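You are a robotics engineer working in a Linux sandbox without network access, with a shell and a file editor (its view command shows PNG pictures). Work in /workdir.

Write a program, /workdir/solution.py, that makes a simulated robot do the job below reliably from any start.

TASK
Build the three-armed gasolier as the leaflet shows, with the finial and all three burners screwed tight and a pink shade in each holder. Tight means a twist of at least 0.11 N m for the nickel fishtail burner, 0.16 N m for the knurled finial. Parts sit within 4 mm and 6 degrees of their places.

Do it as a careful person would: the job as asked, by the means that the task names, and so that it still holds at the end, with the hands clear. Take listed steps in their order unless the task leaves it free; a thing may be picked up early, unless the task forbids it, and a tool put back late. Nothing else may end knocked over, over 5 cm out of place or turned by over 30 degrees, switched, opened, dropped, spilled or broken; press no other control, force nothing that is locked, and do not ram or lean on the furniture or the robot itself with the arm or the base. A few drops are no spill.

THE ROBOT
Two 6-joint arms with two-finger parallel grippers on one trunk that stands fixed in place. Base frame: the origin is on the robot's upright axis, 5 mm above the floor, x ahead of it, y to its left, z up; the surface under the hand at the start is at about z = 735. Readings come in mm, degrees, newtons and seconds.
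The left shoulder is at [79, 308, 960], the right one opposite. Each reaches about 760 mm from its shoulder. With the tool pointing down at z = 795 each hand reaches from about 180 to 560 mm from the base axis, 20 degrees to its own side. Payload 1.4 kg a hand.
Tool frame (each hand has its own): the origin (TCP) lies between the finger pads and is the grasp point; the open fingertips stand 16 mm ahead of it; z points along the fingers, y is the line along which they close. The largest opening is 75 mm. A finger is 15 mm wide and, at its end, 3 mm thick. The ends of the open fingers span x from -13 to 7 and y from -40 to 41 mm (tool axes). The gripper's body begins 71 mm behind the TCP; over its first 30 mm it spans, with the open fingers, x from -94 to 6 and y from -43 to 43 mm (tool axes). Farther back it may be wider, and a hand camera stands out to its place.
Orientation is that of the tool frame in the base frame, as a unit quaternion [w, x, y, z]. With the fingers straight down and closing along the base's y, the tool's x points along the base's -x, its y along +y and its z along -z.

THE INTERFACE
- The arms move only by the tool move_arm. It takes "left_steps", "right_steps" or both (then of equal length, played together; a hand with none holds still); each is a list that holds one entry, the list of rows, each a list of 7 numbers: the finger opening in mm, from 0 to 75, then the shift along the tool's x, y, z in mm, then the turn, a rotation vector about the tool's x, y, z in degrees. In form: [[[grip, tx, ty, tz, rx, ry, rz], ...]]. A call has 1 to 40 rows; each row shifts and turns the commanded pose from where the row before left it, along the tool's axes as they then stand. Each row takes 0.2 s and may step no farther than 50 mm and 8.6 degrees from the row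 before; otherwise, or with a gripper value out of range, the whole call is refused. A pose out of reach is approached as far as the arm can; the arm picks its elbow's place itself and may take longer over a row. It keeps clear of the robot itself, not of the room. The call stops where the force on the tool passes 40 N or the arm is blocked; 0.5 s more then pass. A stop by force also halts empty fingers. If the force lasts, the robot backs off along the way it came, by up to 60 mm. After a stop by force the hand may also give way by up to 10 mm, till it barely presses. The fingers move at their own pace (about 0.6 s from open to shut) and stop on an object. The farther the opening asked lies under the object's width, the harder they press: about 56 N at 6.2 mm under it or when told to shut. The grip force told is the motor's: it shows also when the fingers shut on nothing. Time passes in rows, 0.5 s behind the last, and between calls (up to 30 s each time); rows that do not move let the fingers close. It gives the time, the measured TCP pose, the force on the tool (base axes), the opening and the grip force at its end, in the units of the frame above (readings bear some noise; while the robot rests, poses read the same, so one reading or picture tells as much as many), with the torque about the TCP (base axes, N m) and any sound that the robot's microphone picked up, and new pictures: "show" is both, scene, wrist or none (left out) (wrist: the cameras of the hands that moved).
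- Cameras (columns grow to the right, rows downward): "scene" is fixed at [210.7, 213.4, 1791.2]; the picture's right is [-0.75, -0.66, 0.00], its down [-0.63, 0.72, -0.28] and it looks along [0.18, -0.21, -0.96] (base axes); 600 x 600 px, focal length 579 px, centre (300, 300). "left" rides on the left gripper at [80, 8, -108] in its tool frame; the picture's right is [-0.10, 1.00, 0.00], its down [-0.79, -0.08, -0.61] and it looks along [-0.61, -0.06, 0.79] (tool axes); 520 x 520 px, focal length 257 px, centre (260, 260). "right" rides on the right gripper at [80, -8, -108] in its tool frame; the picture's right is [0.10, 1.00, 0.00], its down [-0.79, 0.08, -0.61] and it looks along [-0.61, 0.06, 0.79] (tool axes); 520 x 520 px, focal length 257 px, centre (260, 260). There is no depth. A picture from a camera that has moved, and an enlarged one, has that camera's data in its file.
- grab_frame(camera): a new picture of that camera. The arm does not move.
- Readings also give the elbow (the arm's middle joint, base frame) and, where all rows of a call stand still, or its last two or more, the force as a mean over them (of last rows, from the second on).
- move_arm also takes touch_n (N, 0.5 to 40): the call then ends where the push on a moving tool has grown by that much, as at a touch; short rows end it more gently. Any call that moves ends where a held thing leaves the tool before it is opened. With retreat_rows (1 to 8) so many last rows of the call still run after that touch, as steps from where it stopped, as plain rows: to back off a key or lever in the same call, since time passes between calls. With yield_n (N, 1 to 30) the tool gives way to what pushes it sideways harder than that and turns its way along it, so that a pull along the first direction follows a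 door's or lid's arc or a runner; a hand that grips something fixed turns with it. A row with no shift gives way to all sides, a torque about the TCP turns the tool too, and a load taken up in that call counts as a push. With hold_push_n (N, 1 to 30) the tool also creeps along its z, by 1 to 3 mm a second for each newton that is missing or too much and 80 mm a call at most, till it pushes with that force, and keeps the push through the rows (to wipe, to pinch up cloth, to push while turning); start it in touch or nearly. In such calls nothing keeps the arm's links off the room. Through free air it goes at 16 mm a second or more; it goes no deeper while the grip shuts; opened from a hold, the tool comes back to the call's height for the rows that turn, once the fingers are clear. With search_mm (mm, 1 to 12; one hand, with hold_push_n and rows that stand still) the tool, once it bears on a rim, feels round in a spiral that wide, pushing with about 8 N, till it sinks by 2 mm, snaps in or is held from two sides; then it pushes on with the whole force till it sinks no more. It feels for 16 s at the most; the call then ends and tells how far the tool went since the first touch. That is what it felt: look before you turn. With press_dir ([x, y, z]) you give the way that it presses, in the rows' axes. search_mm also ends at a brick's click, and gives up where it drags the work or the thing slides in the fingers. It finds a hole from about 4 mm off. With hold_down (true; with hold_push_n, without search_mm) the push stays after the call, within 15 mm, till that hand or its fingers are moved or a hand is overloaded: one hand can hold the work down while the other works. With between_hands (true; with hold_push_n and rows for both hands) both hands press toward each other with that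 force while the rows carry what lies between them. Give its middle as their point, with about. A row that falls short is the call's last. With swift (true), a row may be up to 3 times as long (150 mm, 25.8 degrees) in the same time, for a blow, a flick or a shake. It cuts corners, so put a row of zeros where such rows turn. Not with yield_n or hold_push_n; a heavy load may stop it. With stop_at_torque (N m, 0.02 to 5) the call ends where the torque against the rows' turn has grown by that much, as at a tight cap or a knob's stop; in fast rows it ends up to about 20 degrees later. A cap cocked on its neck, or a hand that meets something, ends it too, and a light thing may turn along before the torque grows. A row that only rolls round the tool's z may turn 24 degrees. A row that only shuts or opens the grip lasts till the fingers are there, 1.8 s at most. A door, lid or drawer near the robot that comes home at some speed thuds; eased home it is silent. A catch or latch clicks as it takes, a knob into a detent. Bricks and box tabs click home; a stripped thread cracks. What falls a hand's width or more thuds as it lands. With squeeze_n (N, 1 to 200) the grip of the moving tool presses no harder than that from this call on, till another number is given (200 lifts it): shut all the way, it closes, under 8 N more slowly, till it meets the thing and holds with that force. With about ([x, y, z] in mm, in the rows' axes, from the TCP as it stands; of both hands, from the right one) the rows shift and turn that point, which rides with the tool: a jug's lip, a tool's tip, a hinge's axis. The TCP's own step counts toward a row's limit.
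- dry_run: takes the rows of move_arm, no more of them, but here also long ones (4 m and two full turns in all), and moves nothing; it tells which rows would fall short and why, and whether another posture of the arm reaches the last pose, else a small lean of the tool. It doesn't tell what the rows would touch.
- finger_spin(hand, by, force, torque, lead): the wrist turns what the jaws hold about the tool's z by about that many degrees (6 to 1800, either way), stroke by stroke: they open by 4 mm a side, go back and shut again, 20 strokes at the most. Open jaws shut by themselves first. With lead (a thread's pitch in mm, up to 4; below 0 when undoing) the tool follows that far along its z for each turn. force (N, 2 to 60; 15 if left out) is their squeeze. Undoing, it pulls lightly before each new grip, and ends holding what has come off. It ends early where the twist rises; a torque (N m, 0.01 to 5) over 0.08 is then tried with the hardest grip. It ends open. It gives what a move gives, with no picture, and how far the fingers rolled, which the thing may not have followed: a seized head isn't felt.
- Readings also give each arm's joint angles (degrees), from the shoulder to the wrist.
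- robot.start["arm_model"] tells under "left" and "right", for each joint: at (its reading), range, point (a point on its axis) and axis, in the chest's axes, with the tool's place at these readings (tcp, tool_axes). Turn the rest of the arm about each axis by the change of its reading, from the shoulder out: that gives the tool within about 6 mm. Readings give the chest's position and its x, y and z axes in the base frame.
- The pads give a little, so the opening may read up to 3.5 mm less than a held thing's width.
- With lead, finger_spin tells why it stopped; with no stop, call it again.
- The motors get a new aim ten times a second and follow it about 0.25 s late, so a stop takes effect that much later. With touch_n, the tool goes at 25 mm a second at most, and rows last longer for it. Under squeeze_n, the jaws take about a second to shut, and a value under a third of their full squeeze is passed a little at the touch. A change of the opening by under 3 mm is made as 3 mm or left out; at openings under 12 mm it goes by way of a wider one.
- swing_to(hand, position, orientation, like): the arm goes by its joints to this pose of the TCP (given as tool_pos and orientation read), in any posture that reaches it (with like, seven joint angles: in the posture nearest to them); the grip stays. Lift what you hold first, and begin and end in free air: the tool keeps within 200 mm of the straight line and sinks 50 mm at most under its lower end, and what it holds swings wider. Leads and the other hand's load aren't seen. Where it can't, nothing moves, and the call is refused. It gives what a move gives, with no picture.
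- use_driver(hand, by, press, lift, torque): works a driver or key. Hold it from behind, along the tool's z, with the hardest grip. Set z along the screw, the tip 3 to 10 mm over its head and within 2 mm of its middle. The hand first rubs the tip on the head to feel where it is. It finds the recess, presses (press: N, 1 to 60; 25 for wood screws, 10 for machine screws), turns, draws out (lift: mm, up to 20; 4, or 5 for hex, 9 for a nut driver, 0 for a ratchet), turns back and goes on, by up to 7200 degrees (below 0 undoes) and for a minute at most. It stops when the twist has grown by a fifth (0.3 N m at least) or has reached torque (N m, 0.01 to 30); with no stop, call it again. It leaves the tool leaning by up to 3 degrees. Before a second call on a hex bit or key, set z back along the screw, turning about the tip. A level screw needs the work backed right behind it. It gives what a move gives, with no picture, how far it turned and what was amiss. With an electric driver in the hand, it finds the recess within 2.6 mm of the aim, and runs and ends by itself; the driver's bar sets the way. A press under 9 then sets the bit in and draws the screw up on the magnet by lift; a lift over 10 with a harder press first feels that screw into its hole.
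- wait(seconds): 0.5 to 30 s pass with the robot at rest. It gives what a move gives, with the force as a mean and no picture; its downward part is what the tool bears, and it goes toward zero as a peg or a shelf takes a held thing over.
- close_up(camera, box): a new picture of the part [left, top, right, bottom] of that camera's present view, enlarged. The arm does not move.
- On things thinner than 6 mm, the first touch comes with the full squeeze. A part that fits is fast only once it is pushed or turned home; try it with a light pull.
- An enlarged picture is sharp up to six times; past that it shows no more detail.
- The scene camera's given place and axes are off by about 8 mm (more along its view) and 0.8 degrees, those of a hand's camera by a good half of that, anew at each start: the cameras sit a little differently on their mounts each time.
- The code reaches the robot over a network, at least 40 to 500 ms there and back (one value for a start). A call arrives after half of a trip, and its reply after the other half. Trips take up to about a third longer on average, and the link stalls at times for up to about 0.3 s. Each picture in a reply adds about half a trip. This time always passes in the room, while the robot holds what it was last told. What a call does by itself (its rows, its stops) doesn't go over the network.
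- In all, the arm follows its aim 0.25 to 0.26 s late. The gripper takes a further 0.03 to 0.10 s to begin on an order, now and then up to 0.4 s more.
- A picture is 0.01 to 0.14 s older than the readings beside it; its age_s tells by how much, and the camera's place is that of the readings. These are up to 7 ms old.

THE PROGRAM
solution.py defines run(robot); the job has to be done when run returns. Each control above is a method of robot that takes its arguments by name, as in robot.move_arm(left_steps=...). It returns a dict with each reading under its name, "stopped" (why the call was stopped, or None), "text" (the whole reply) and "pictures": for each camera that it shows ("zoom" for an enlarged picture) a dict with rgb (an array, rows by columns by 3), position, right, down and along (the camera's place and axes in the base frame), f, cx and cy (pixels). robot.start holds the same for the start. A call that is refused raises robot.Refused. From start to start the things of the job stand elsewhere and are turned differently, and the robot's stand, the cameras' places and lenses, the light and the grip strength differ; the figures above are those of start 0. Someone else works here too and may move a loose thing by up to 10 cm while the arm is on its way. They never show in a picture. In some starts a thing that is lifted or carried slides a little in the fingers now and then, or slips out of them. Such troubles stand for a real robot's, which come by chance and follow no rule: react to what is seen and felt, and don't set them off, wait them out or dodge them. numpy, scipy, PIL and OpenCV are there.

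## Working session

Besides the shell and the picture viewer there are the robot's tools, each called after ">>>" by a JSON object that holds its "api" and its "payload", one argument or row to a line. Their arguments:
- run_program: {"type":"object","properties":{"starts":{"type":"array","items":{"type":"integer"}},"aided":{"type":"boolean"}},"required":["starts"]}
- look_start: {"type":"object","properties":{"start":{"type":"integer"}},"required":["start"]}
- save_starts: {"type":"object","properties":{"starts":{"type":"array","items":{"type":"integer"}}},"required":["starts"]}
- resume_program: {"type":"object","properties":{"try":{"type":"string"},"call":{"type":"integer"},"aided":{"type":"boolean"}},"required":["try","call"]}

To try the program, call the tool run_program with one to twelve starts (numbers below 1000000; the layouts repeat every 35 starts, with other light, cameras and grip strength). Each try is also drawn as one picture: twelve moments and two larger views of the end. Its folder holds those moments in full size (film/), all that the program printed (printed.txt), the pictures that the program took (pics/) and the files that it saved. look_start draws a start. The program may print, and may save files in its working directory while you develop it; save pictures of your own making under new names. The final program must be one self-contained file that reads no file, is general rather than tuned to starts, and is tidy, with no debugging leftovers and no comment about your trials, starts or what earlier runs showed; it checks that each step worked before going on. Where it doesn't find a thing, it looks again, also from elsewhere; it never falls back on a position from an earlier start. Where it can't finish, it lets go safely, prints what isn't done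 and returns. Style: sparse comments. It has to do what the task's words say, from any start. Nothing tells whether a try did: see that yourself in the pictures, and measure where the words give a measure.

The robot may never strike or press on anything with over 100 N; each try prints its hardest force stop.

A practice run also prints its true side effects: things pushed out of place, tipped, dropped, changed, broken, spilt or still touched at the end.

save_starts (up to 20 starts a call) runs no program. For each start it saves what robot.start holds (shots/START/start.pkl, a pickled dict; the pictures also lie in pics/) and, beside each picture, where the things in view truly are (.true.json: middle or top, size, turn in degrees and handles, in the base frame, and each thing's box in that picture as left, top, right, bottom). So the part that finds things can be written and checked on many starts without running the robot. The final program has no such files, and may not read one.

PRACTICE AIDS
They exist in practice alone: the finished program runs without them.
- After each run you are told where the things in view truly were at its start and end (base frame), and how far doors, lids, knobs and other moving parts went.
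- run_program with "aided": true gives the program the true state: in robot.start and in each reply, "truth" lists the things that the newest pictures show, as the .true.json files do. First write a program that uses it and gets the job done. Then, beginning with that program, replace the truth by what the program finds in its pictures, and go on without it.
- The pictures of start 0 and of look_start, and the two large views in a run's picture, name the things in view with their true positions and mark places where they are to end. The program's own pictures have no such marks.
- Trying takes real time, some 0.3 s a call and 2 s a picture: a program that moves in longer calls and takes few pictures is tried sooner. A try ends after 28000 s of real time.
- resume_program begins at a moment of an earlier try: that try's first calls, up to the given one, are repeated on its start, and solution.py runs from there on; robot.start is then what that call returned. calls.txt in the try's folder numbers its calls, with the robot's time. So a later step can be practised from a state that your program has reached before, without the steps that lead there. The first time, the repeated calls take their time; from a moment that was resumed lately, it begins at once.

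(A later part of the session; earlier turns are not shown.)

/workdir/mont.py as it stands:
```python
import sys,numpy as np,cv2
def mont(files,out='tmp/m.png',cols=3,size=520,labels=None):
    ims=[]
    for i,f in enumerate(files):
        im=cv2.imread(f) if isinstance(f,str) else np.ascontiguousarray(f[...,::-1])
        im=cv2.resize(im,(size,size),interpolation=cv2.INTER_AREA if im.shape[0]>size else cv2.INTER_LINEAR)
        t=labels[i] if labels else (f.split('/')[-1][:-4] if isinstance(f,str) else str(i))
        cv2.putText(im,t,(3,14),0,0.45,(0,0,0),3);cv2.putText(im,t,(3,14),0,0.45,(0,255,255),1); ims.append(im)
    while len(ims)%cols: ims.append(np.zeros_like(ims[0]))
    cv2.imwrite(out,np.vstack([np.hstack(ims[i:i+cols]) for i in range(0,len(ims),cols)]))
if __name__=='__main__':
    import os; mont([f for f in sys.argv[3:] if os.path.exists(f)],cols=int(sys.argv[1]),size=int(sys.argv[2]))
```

>>> {"api": "run_program", "payload": {
  "starts": [178,185,188,190,199,200,202,209],
  "aided": true
}}

```text
start 178: the program ran to its end; ended at 2615 s after 1090 calls; force stops 0; side effects: none; picture: runs/027_start178/film.png
truly, at the start (base frame, mm): gasolier stand middle [387.0, 227.0, 811.0], turned -93.0 degrees; scroll arm middle [509.0, 568.0, 770.0], turned 100.0 degrees; pierced glass holder middle [203.0, 265.0, 752.0], turned 92.0 degrees; pink tulip shade middle [384.0, 98.0, 778.0], turned 170.0 degrees; scroll arm middle [277.0, 343.0, 770.0], turned -175.0 degrees; pierced glass holder middle [253.0, 62.0, 759.0], turned -29.0 degrees; pink tulip shade middle [492.0, 23.0, 788.0], turned 39.0 degrees; scroll arm middle [354.0, 497.0, 779.0], turned -85.0 degrees; pierced glass holder middle [296.0, -228.0,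 757.0], turned 92.0 degrees; pink tulip shade middle [247.0, -96.0, 788.0], turned 42.0 degrees; bronze hub cover middle [318.0, 615.0, 761.0], turned 6.0 degrees; nickel fishtail burner middle [288.0, -23.0, 763.0], turned 142.0 degrees; nickel fishtail burner middle [360.0, -69.0, 772.0], turned -84.0 degrees; nickel fishtail burner middle [358.0, -245.0, 754.0], turned -157.0 degrees; knurled finial middle [145.0, 451.0, 754.0], turned 48.0 degrees; gasolier glass parts board middle [375.0, -68.0, 749.0], turned -84.0 degrees
truly, at the end (base frame, mm): gasolier stand middle [386.0, 225.0, 811.0], turned -95.0 degrees; scroll arm middle [440.0, 219.0, 840.0], turned -6.0 degrees; pierced glass holder middle [313.0, 142.0, 861.0], turned -102.0 degrees; pink tulip shade middle [333.0, 323.0, 890.0], turned -45.0 degrees; scroll arm middle [350.0, 285.0, 839.0], turned 113.0 degrees; pierced glass holder middle [334.0, 322.0, 861.0], turned 164.0 degrees; pink tulip shade middle [312.0, 142.0, 890.0], turned 40.0 degrees; scroll arm middle [337.0, 174.0, 839.0], turned -127.0 degrees; pierced glass holder middle [481.0, 215.0, 862.0], turned 108.0 degrees; pink tulip shade middle [481.0, 215.0, 891.0], turned -23.0 degrees; bronze hub cover middle [376.0, 226.0, 859.0], turned -45.0 degrees; nickel fishtail burner middle [481.0, 215.0, 876.0], turned -160.0 degrees; knurled finial middle [376.0, 226.0, 883.0], turned -63.0 degrees; gasolier glass parts board middle [375.0, -68.0, 749.0], turned -84.0 degrees; gasolier arm parts board middle [310.0, 489.0, 758.0], turned -85.0 degrees; table lamp foot middle [780.0, -260.0, 795.0], turned -89.0 degrees
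Trying again: the arm has moved.
Trying again: the arm has moved.
Trying again: the arm has moved.
Trying again: the cover is not where it was.
Trying again: no room to grip the cover.
Trying again: the finial has moved.
Trying again: the finial has moved.
Trying again: the finial has moved.
Trying again: the finial has moved.
Trying again: no finial can be reached.
Trying again: the finial has moved.
Trying again: the finial has moved.
Trying again: the holder was not gripped.
Trying again: the holder has moved.
Trying again: the right arm fell short.
The gasolier is built.

start 185: the program ran to its end; ended at 2369 s after 1261 calls; force stops 0; side effects: none; picture: runs/027_start185/film.png
truly, at the start (base frame, mm): gasolier stand middle [576.0, 58.0, 800.0], turned -88.0 degrees; scroll arm middle [353.0, 358.0, 758.0], turned 77.0 degrees; pierced glass holder middle [351.0, -58.0, 740.0], turned -56.0 degrees; pink tulip shade middle [719.0, -259.0, 767.0], turned -102.0 degrees; scroll arm middle [402.0, 195.0, 748.0], turned 169.0 degrees; pierced glass holder middle [363.0, 59.0, 740.0], turned -139.0 degrees; pink tulip shade middle [494.0, -464.0, 761.0], turned -179.0 degrees; scroll arm middle [625.0, 205.0, 764.0], turned 119.0 degrees; pierced glass holder middle [323.0, -431.0, 740.0], turned -173.0 degrees; pink tulip shade middle [359.0, -226.0, 776.0], turned 117.0 degrees; bronze hub cover middle [766.0, 320.0, 740.0], turned 11.0 degrees; nickel fishtail burner middle [573.0, -353.0, 752.0], turned -19.0 degrees; nickel fishtail burner middle [459.0, -241.0, 761.0], turned -94.0 degrees; nickel fishtail burner middle [488.0, -55.0, 742.0], turned 166.0 degrees; knurled finial middle [347.0, 262.0, 745.0], turned 138.0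 degrees; gasolier glass parts board middle [474.0, -242.0, 738.0], turned -94.0 degrees
truly, at the end (base frame, mm): gasolier stand middle [435.0, -24.0, 800.0], turned -128.0 degrees; scroll arm middle [437.0, 46.0, 828.0], turned 81.0 degrees; pierced glass holder middle [443.0, 87.0, 850.0], turned -35.0 degrees; pink tulip shade middle [444.0, 88.0, 879.0], turned -47.0 degrees; scroll arm middle [366.0, -41.0, 828.0], turned -159.0 degrees; pierced glass holder middle [509.0, -82.0, 850.0], turned -1.0 degrees; pink tulip shade middle [328.0, -55.0, 879.0], turned -33.0 degrees; scroll arm middle [478.0, -57.0, 828.0], turned -38.0 degrees; pierced glass holder middle [328.0, -55.0, 849.0], turned -106.0 degrees; pink tulip shade middle [509.0, -82.0, 880.0], turned 61.0 degrees; bronze hub cover middle [427.0, -17.0, 848.0], turned -33.0 degrees; nickel fishtail burner middle [510.0, -82.0, 864.0], turned -114.0 degrees; nickel fishtail burner middle [444.0, 87.0, 864.0], turned 118.0 degrees; knurled finial middle [427.0, -17.0, 872.0], turned 95.0 degrees; gasolier arm parts board middle [511.0, 327.0, 747.0], turned -94.0 degrees; gasolier glass parts board middle [474.0, -242.0, 738.0], turned -94.0 degrees
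Trying again: the burner is not where it was.
Trying again: stopped in row 13 (left hand): the held thing left the tool; the commanded pose is now the measured one.
Trying again: the cover is not where it was.
Trying again: the cover is not where it was.
Trying again: the cover is not where it was.
Trying again: no room to grip the cover.
Trying again: stopped in row 12 (right hand): the held thing left the tool; the commanded pose is now the measured one.
The gasolier is built.

start 188: the program ran to its end; ended at 2378 s after 1235 calls; force stops 0; side effects: none; picture: runs/027_start188/film.png
truly, at the start (base frame, mm): gasolier stand middle [559.0, 96.0, 814.0], turned -92.0 degrees; scroll arm middle [355.0, 466.0, 778.0], turned -80.0 degrees; pierced glass holder middle [454.0, -122.0, 763.0], turned -80.0 degrees; pink tulip shade middle [387.0, 67.0, 781.0], turned -120.0 degrees; scroll arm middle [487.0, 496.0, 778.0], turned -115.0 degrees; pierced glass holder middle [461.0, -394.0, 754.0], turned 130.0 degrees; pink tulip shade middle [539.0, -166.0, 790.0], turned -143.0 degrees; scroll arm middle [465.0, 231.0, 778.0], turned 118.0 degrees; pierced glass holder middle [434.0, -294.0, 763.0], turned -13.0 degrees; pink tulip shade middle [700.0, -204.0, 775.0], turned -93.0 degrees; bronze hub cover middle [611.0, 363.0, 763.0], turned 85.0 degrees; nickel fishtail burner middle [297.0, -157.0, 756.0], turned -164.0 degrees; nickel fishtail burner middle [468.0, -202.0, 774.0], turned -92.0 degrees; nickel fishtail burner middle [466.0, -39.0, 756.0], turned 81.0 degrees; knurled finial middle [585.0, -9.0, 759.0], turned 6.0 degrees; gasolier glass parts board middle [483.0, -202.0, 751.0], turned -92.0 degrees
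truly, at the end (base frame, mm): gasolier stand middle [408.0, 168.0, 814.0], turned -99.0 degrees; scroll arm middle [356.0, 120.0, 842.0], turned -131.0 degrees; pierced glass holder middle [363.0, 268.0, 863.0], turned 3.0 degrees; pink tulip shade middle [363.0, 269.0, 893.0], turned -26.0 degrees; scroll arm middle [461.0, 159.0, 842.0], turned -9.0 degrees; pierced glass holder middle [502.0, 153.0, 864.0], turned -125.0 degrees; pink tulip shade middle [329.0, 89.0, 893.0], turned -87.0 degrees; scroll arm middle [376.0, 230.0, 842.0], turned 109.0 degrees; pierced glass holder middle [329.0, 89.0, 863.0], turned 16.0 degrees; pink tulip shade middle [502.0, 153.0, 894.0], turned -41.0 degrees; bronze hub cover middle [398.0, 169.0, 861.0], turned 13.0 degrees; nickel fishtail burner middle [501.0, 153.0, 878.0], turned -107.0 degrees; knurled finial middle [398.0, 169.0, 886.0], turned -7.0 degrees; gasolier glass parts board middle [483.0, -202.0, 751.0], turned -92.0 degrees; gasolier arm parts board middle [496.0, 378.0, 760.0], turned -93.0 degrees
Trying again: the finial has moved.
Trying again: the finial has moved.
Trying again: the shade has moved.
Trying again: no room to grip the shade.
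Trying again: the shade has moved.
Trying again: no shade can be found.
The gasolier is built.

start 190: the program ran to its end; ended at 2160 s after 908 calls; force stops 0; side effects: none; picture: runs/027_start190/film.png
truly, at the start (base frame, mm): gasolier stand middle [397.0, 59.0, 800.0], turned -82.0 degrees; scroll arm middle [202.0, 303.0, 758.0], turned 87.0 degrees; pierced glass holder middle [189.0, -80.0, 747.0], turned -174.0 degrees; pink tulip shade middle [226.0, -184.0, 776.0], turned -122.0 degrees; scroll arm middle [342.0, 238.0, 764.0], turned 59.0 degrees; pierced glass holder middle [246.0, -297.0, 750.0], turned 88.0 degrees; pink tulip shade middle [260.0, 121.0, 767.0], turned -139.0 degrees; scroll arm middle [552.0, 365.0, 764.0], turned 127.0 degrees; pierced glass holder middle [288.0, -376.0, 749.0], turned -103.0 degrees; pink tulip shade middle [525.0, -277.0, 767.0], turned 61.0 degrees; bronze hub cover middle [464.0, 217.0, 749.0], turned -171.0 degrees; nickel fishtail burner middle [182.0, 101.0, 742.0], turned -140.0 degrees; nickel fishtail burner middle [285.0, -237.0, 761.0], turned -97.0 degrees; nickel fishtail burner middle [268.0, -87.0, 745.0], turned 40.0 degrees; knurled finial middle [370.0, 428.0, 754.0], turned 140.0 degrees; gasolier glass parts board middle [300.0, -239.0, 738.0], turned -97.0 degrees
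truly, at the end (base frame, mm): gasolier stand middle [394.0, 39.0, 800.0], turned -51.0 degrees; scroll arm middle [396.0, -32.0, 828.0], turned -82.0 degrees; pierced glass holder middle [290.0, 74.0, 850.0], turned -41.0 degrees; pink tulip shade middle [226.0, -184.0, 776.0], turned -122.0 degrees; scroll arm middle [327.0, 58.0, 828.0], turned 156.0 degrees; pierced glass holder middle [401.0, -72.0, 849.0], turned 73.0 degrees; pink tulip shade middle [260.0, 121.0, 767.0], turned -139.0 degrees; scroll arm middle [437.0, 73.0, 828.0], turned 38.0 degrees; pierced glass holder middle [469.0, 97.0, 850.0], turned 37.0 degrees; pink tulip shade middle [595.0, -258.0, 767.0], turned 62.0 degrees; bronze hub cover middle [386.0, 32.0, 848.0], turned 172.0 degrees; nickel fishtail burner middle [164.0, 79.0, 743.0], turned -127.0 degrees; nickel fishtail burner middle [387.0, -66.0, 862.0], turned -14.0 degrees; nickel fishtail burner middle [290.0, 75.0, 864.0], turned -80.0 degrees; knurled finial middle [386.0, 32.0, 872.0], turned 127.0 degrees; gasolier glass parts board middle [300.0, -239.0, 738.0], turned -97.0 degrees
Trying again: the burner has moved.
Trying again: the burner was not gripped.
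Trying again: the burner was not gripped.
Trying again: the burner was not gripped.
Trying again: no burner can be found.
Trying again: no burner can be found.
Trying again: no burner can be reached.
Trying again: no burner can be reached.
Trying again: no burner can be reached.
Trying again: no burner can be reached.
Trying again: no burner can be reached.
Trying again: no burner can be reached.
Trying again: no burner can be reached.
Giving up: the burner could not be fitted. Not done: burner, burner, shade, shade, shade.

start 199: the program ran to its end; ended at 2178 s after 1111 calls; force stops 0; side effects: none; picture: runs/027_start199/film.png
truly, at the start (base frame, mm): gasolier stand middle [506.0, 121.0, 815.0], turned -85.0 degrees; scroll arm middle [292.0, 396.0, 779.0], turned 58.0 degrees; pierced glass holder middle [573.0, -126.0, 756.0], turned -146.0 degrees; pink tulip shade middle [413.0, -48.0, 791.0], turned -126.0 degrees; scroll arm middle [446.0, 566.0, 779.0], turned -45.0 degrees; pierced glass holder middle [373.0, 94.0, 756.0], turned 67.0 degrees; pink tulip shade middle [276.0, 126.0, 782.0], turned -33.0 degrees; scroll arm middle [332.0, 242.0, 773.0], turned 158.0 degrees; pierced glass holder middle [254.0, -226.0, 765.0], turned -12.0 degrees; pink tulip shade middle [506.0, -378.0, 776.0], turned -3.0 degrees; bronze hub cover middle [567.0, 253.0, 755.0], turned -22.0 degrees; nickel fishtail burner middle [542.0, -201.0, 766.0], turned -25.0 degrees; nickel fishtail burner middle [383.0, -146.0, 776.0], turned -97.0 degrees; nickel fishtail burner middle [323.0, -42.0, 767.0], turned -172.0 degrees; knurled finial middle [600.0, 506.0, 760.0], turned -113.0 degrees; gasolier glass parts board middle [398.0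, -148.0, 753.0], turned -97.0 degrees
truly, at the end (base frame, mm): gasolier stand middle [396.0, 110.0, 815.0], turned -55.0 degrees; scroll arm middle [391.0, 40.0, 843.0], turned -88.0 degrees; pierced glass holder middle [392.0, 0.0, 865.0], turned -110.0 degrees; pink tulip shade middle [294.0, 154.0, 895.0], turned -114.0 degrees; scroll arm middle [330.0, 135.0, 843.0], turned 151.0 degrees; pierced glass holder middle [474.0, 166.0, 864.0], turned -57.0 degrees; pink tulip shade middle [475.0, 165.0, 894.0], turned 135.0 degrees; scroll arm middle [440.0, 142.0, 843.0], turned 35.0 degrees; pierced glass holder middle [294.0, 153.0, 865.0], turned 109.0 degrees; pink tulip shade middle [392.0, -1.0, 894.0], turned 139.0 degrees; bronze hub cover middle [388.0, 104.0, 863.0], turned 123.0 degrees; nickel fishtail burner middle [392.0, -1.0, 879.0], turned 107.0 degrees; knurled finial middle [387.0, 105.0, 887.0], turned -176.0 degrees; gasolier arm parts board middle [436.0, 435.0, 762.0], turned -94.0 degrees; gasolier glass parts board middle [398.0, -148.0, 753.0], turned -97.0 degrees; table lamp foot middle [743.0, -382.0, 799.0], turned -87.0 degrees
Trying again: the burner has moved.
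Trying again: the burner has moved.
The gasolier is built.

start 200: the program ran to its end; ended at 2518 s after 1442 calls; force stops 0; side effects: none; picture: runs/027_start200/film.png
truly, at the start (base frame, mm): gasolier stand middle [486.0, 201.0, 813.0], turned -92.0 degrees; scroll arm middle [270.0, 510.0, 778.0], turned 60.0 degrees; pierced glass holder middle [586.0, -63.0, 759.0], turned 85.0 degrees; pink tulip shade middle [331.0, 90.0, 780.0], turned 114.0 degrees; scroll arm middle [392.0, 482.0, 781.0], turned -89.0 degrees; pierced glass holder middle [558.0, 90.0, 754.0], turned 178.0 degrees; pink tulip shade middle [448.0, -294.0, 780.0], turned -122.0 degrees; scroll arm middle [361.0, 606.0, 778.0], turned -103.0 degrees; pierced glass holder middle [321.0, -316.0, 754.0], turned 81.0 degrees; pink tulip shade middle [288.0, -71.0, 790.0], turned 67.0 degrees; bronze hub cover middle [466.0, 598.0, 763.0], turned -54.0 degrees; nickel fishtail burner middle [512.0, -27.0, 765.0], turned -94.0 degrees; nickel fishtail burner middle [407.0, -92.0, 774.0], turned -89.0 degrees; nickel fishtail burner middle [607.0, -128.0, 756.0], turned -12.0 degrees; knurled finial middle [369.0, 177.0, 758.0], turned -122.0 degrees; gasolier arm parts board middle [417.0, 478.0, 760.0], turned -89.0 degrees
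truly, at the end (base frame, mm): gasolier stand middle [418.0, 269.0, 813.0], turned -77.0 degrees; scroll arm middle [387.0, 205.0, 842.0], turned -110.0 degrees; pierced glass holder middle [373.0, 168.0, 863.0], turned 120.0 degrees; pink tulip shade middle [331.0, 90.0, 780.0], turned 114.0 degrees; scroll arm middle [367.0, 315.0, 842.0], turned 129.0 degrees; pierced glass holder middle [341.0, 347.0, 864.0], turned -171.0 degrees; pink tulip shade middle [448.0, -294.0, 780.0], turned -122.0 degrees; scroll arm middle [472.0, 280.0, 841.0], turned 13.0 degrees; pierced glass holder middle [512.0, 289.0, 863.0], turned 95.0 degrees; pink tulip shade middle [288.0, -71.0, 790.0], turned 67.0 degrees; bronze hub cover middle [409.0, 266.0, 861.0], turned 53.0 degrees; nickel fishtail burner middle [341.0, 347.0, 878.0], turned 89.0 degrees; nickel fishtail burner middle [373.0, 167.0, 878.0], turned -141.0 degrees; nickel fishtail burner middle [510.0, 293.0, 879.0], turned 136.0 degrees; knurled finial middle [408.0, 266.0, 885.0], turned -176.0 degrees; gasolier glass parts board middle [422.0, -92.0, 751.0], turned -89.0 degrees
Trying again: the burner has moved.
Trying again: no burner can be found.
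Trying again: no burner can be found.
Trying again: no burner can be found.
Trying again: no burner can be found.
Trying again: no burner can be found.
Trying again: no burner can be found.
Trying again: no burner can be found.
Trying again: no burner can be found.
Trying again: the burner is not where it was.
Trying again: no burner can be found.
Trying again: no burner can be found.
Giving up: the burner could not be fitted. Not done: burner, shade, shade, shade.

start 202: the program ran to its end; ended at 2314 s after 964 calls; force stops 0; side effects: none; picture: runs/027_start202/film.png
truly, at the start (base frame, mm): gasolier stand middle [464.0, 186.0, 812.0], turned -108.0 degrees; scroll arm middle [218.0, 411.0, 770.0], turned -86.0 degrees; pierced glass holder middle [289.0, -160.0, 762.0], turned -179.0 degrees; pink tulip shade middle [513.0, 40.0, 779.0], turned -42.0 degrees; scroll arm middle [236.0, 536.0, 776.0], turned 10.0 degrees; pierced glass holder middle [317.0, 102.0, 752.0], turned -18.0 degrees; pink tulip shade middle [603.0, -137.0, 779.0], turned 16.0 degrees; scroll arm middle [268.0, 225.0, 770.0], turned -161.0 degrees; pierced glass holder middle [336.0, -323.0, 752.0], turned 80.0 degrees; pink tulip shade middle [474.0, -237.0, 788.0], turned -101.0 degrees; bronze hub cover middle [405.0, 582.0, 760.0], turned 58.0 degrees; nickel fishtail burner middle [204.0, -159.0, 754.0], turned 88.0 degrees; nickel fishtail burner middle [367.0, -120.0, 773.0], turned -89.0 degrees; nickel fishtail burner middle [431.0, 78.0, 754.0], turned -89.0 degrees; knurled finial middle [422.0, 375.0, 766.0], turned -101.0 degrees; gasolier arm parts board middle [372.0, 443.0, 759.0], turned -91.0 degrees
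truly, at the end (base frame, mm): gasolier stand middle [429.0, 242.0, 812.0], turned -56.0 degrees; scroll arm middle [363.0, 266.0, 840.0], turned 152.0 degrees; pierced glass holder middle [328.0, 285.0, 862.0], turned -124.0 degrees; pink tulip shade middle [509.0, 297.0, 891.0], turned -17.0 degrees; scroll arm middle [426.0, 172.0, 840.0], turned -86.0 degrees; pierced glass holder middle [508.0, 296.0, 861.0], turned -174.0 degrees; pink tulip shade middle [328.0, 285.0, 891.0], turned 77.0 degrees; scroll arm middle [474.0, 273.0, 840.0], turned 34.0 degrees; pierced glass holder middle [429.0, 132.0, 862.0], turned -164.0 degrees; pink tulip shade middle [429.0, 132.0, 892.0], turned -49.0 degrees; bronze hub cover middle [421.0, 237.0, 860.0], turned -134.0 degrees; nickel fishtail burner middle [508.0, 297.0, 875.0], turned -48.0 degrees; knurled finial middle [421.0, 237.0, 884.0], turned -16.0 degrees; gasolier arm parts board middle [372.0, 443.0, 759.0], turned -91.0 degrees; gasolier glass parts board middle [382.0, -120.0, 750.0], turned -89.0 degrees; lantern plinth middle [545.0, 668.0, 813.0], turned -89.0 degrees
Trying again: the holder has moved.
Trying again: the burner has moved.
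The gasolier is built.

start 209: the program ran to its end; ended at 2306 s after 1046 calls; force stops 0; side effects: none; picture: runs/027_start209/film.png
truly, at the start (base frame, mm): gasolier stand middle [538.0, 49.0, 801.0], turned -110.0 degrees; scroll arm middle [315.0, 120.0, 760.0], turned -92.0 degrees; pierced glass holder middle [471.0, -132.0, 751.0], turned -84.0 degrees; pink tulip shade middle [377.0, -7.0, 768.0], turned -150.0 degrees; scroll arm middle [371.0, 184.0, 765.0], turned 86.0 degrees; pierced glass holder middle [590.0, -100.0, 749.0], turned 19.0 degrees; pink tulip shade middle [346.0, -300.0, 778.0], turned -172.0 degrees; scroll arm middle [519.0, 466.0, 766.0], turned -132.0 degrees; pierced glass holder middle [266.0, -391.0, 742.0], turned 109.0 degrees; pink tulip shade middle [380.0, -108.0, 778.0], turned -148.0 degrees; bronze hub cover middle [551.0, 193.0, 749.0], turned 68.0 degrees; nickel fishtail burner middle [521.0, -381.0, 744.0], turned -119.0 degrees; nickel fishtail burner middle [418.0, -218.0, 762.0], turned -93.0 degrees; nickel fishtail burner middle [397.0, -413.0, 744.0], turned -78.0 degrees; knurled finial middle [688.0, 412.0, 746.0], turned 157.0 degrees; gasolier arm parts board middle [479.0, 343.0, 748.0], turned -95.0 degrees
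truly, at the end (base frame, mm): gasolier stand middle [429.0, 5.0, 801.0], turned -142.0 degrees; scroll arm middle [447.0, 73.0, 829.0], turned 68.0 degrees; pierced glass holder middle [463.0, 111.0, 850.0], turned -107.0 degrees; pink tulip shade middle [318.0, 3.0, 881.0], turned 2.0 degrees; scroll arm middle [359.0, 7.0, 830.0], turned -175.0 degrees; pierced glass holder middle [319.0, 4.0, 852.0], turned 120.0 degrees; pink tulip shade middle [486.0, -72.0, 880.0], turned 178.0 degrees; scroll arm middle [462.0, -39.0, 829.0], turned -54.0 degrees; pierced glass holder middle [485.0, -72.0, 850.0], turned 100.0 degrees; pink tulip shade middle [463.0, 112.0, 880.0], turned 36.0 degrees; bronze hub cover middle [423.0, 14.0, 849.0], turned 152.0 degrees; nickel fishtail burner middle [318.0, 3.0, 866.0], turned -103.0 degrees; knurled finial middle [423.0, 13.0, 873.0], turned -175.0 degrees; gasolier glass parts board middle [433.0, -219.0, 739.0], turned -93.0 degrees; gasolier arm parts board middle [479.0, 343.0, 748.0], turned -95.0 degrees; table lamp foot middle [790.0, -470.0, 785.0], turned -97.0 degrees
Trying again: stopped in row 12 (left hand): the held thing left the tool; the commanded pose is now the measured one.
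The gasolier is built.
```

```bash
cd /workdir && tail -2 tmp/train_b.txt; cat m.sh t.sh v.sh l.sh; sh m.sh 027_start190 | tail -50
```

```text
30000 6734 [14.25   0.381  0.559  0.447  0.372  0.485  0.461  0.472] [9.711 0.357 0.531 0.419 0.38  0.502 0.491 0.499]
32000 7018 [14.02   0.378  0.555  0.442  0.368  0.485  0.457  0.472] [9.886 0.349 0.528 0.419 0.379 0.491 0.499 0.499]
# m.sh RUN : moves and troubles only
grep -E " (move|move_stand|TROUBLE|take_stock|put_aside|tighten|SAG|STOPPED) ?" runs/$1/log.txt | sed -E 's/ +/ /g; s/\. / /g; s/\.\]/]/g; s/\.[0-9]+//g; s/\) [a-z]+\[.*$/)/; s/\[ /[/g' | awk '{$2="";print}' | uniq | cut -c1-${2:-100}
# t.sh RUN from to : raw log between calls
awk -v a=$2 -v b=$3 '$1>=a && $1<=b' runs/$1/log.txt | grep -vE " (glide|feel|off|set_grip|next_step|free_hand|recover|park|make_way|reserved|-> \[\[) ?" | sed -E 's/np.float64\(([-0-9]*\.[0-9]?)[0-9e-]*\)/\1/g; s/ +/ /g; s/\. / /g; s/\.\]/]/g' | awk '{$2="";print}' | uniq | cut -c1-${4:-130}
# v.sh RUN cols size n...
r=$1; c=$2; s=$3; shift 3; python mont.py $c $s $(for n in "$@"; do printf "runs/$r/v/%04d.jpg " $n; done)
# l.sh RUN [width]: condensed log
grep -vE "^ *[0-9]+ +[0-9]+ +(\. |glide|set_grip|feel|travel|park|check_on|-> True|reach_for|take |carry|-> \([0-9[]|next_step|pick |let_go|set_down|insert |-> [0-9]|rise|settle|roll|regrip|verify|start_thread|tighten|screw|-> \((left|right)|free_hand|recover|off )" runs/$1/log.txt | sed -E 's/np.float64\(([-0-9]*\.[0-9]?)[0-9e-]*\)/\1/g; s/ +/ /g; s/\. / /g; s/\.\]/]/g' | uniq | cut -c1-${2:-150}
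2  take_stock
32  put_aside right holder[201 -85 781]
54  TROUBLE the burner has moved
56  move_stand [402 21 733]/0
79  move arm[342 234 765] (left g(10,14,0) [366 33 801]/0 True 4)
113  move arm[202 300 760] (left g(-10,9,3) [388 6 802 ]/0 True 9)
150  move arm[553 358 765] (left g(20,14,0) [400 38 802]/0 True 5)
188  move cover[465 210 750] (left g(0,58,0) [386 26 841]/0 True 4)
224  move finial[374 423 755] (left g(60,24,2) [386 26 855]/0 True 9)
258  tighten finial[386 26 856]
334  STOPPED stopped in row 22 (left hand): the held thing left the tool; the commanded pose is now 
335  TROUBLE stopped in row 22 (left hand): the held thing left the tool; the commanded pose is now 
352  move holder[322 -155 751] (right g(0,51,0) [287 65 842]/2 True 4)
373  SAG right [1 -1 -18 8 0 4]
387  move holder[241 -303 752] (right g(-20,51,0) [400 -78 843]/1 True 4)
416  move holder[282 -382 750] (right g(30,51,0) [467 91 843]/1 True 4)
447  move burner[264 -92 746] (right g(-50,20,2) [286 65 846]/1 True 9)
479  tighten burner[287 65 846]
546  move burner[281 -242 763] (right g(0,20,0) [396 -77 848]/0 True 4)
578  tighten burner[396 -78 848]
593  TROUBLE the burner was not gripped
595  tighten burner[396 -78 848]
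610  TROUBLE the burner was not gripped
617  TROUBLE no place to look from
617  tighten burner[395 -77 849]
630  TROUBLE the burner was not gripped
637  TROUBLE no place to look from
637  take_stock
713  take_stock
767  TROUBLE no place to look from
775  TROUBLE no place to look from
775  take_stock
826  TROUBLE no place to look from
836  TROUBLE no place to look from
842  take_stock
886  TROUBLE no place to look from
899  TROUBLE no place to look from
```

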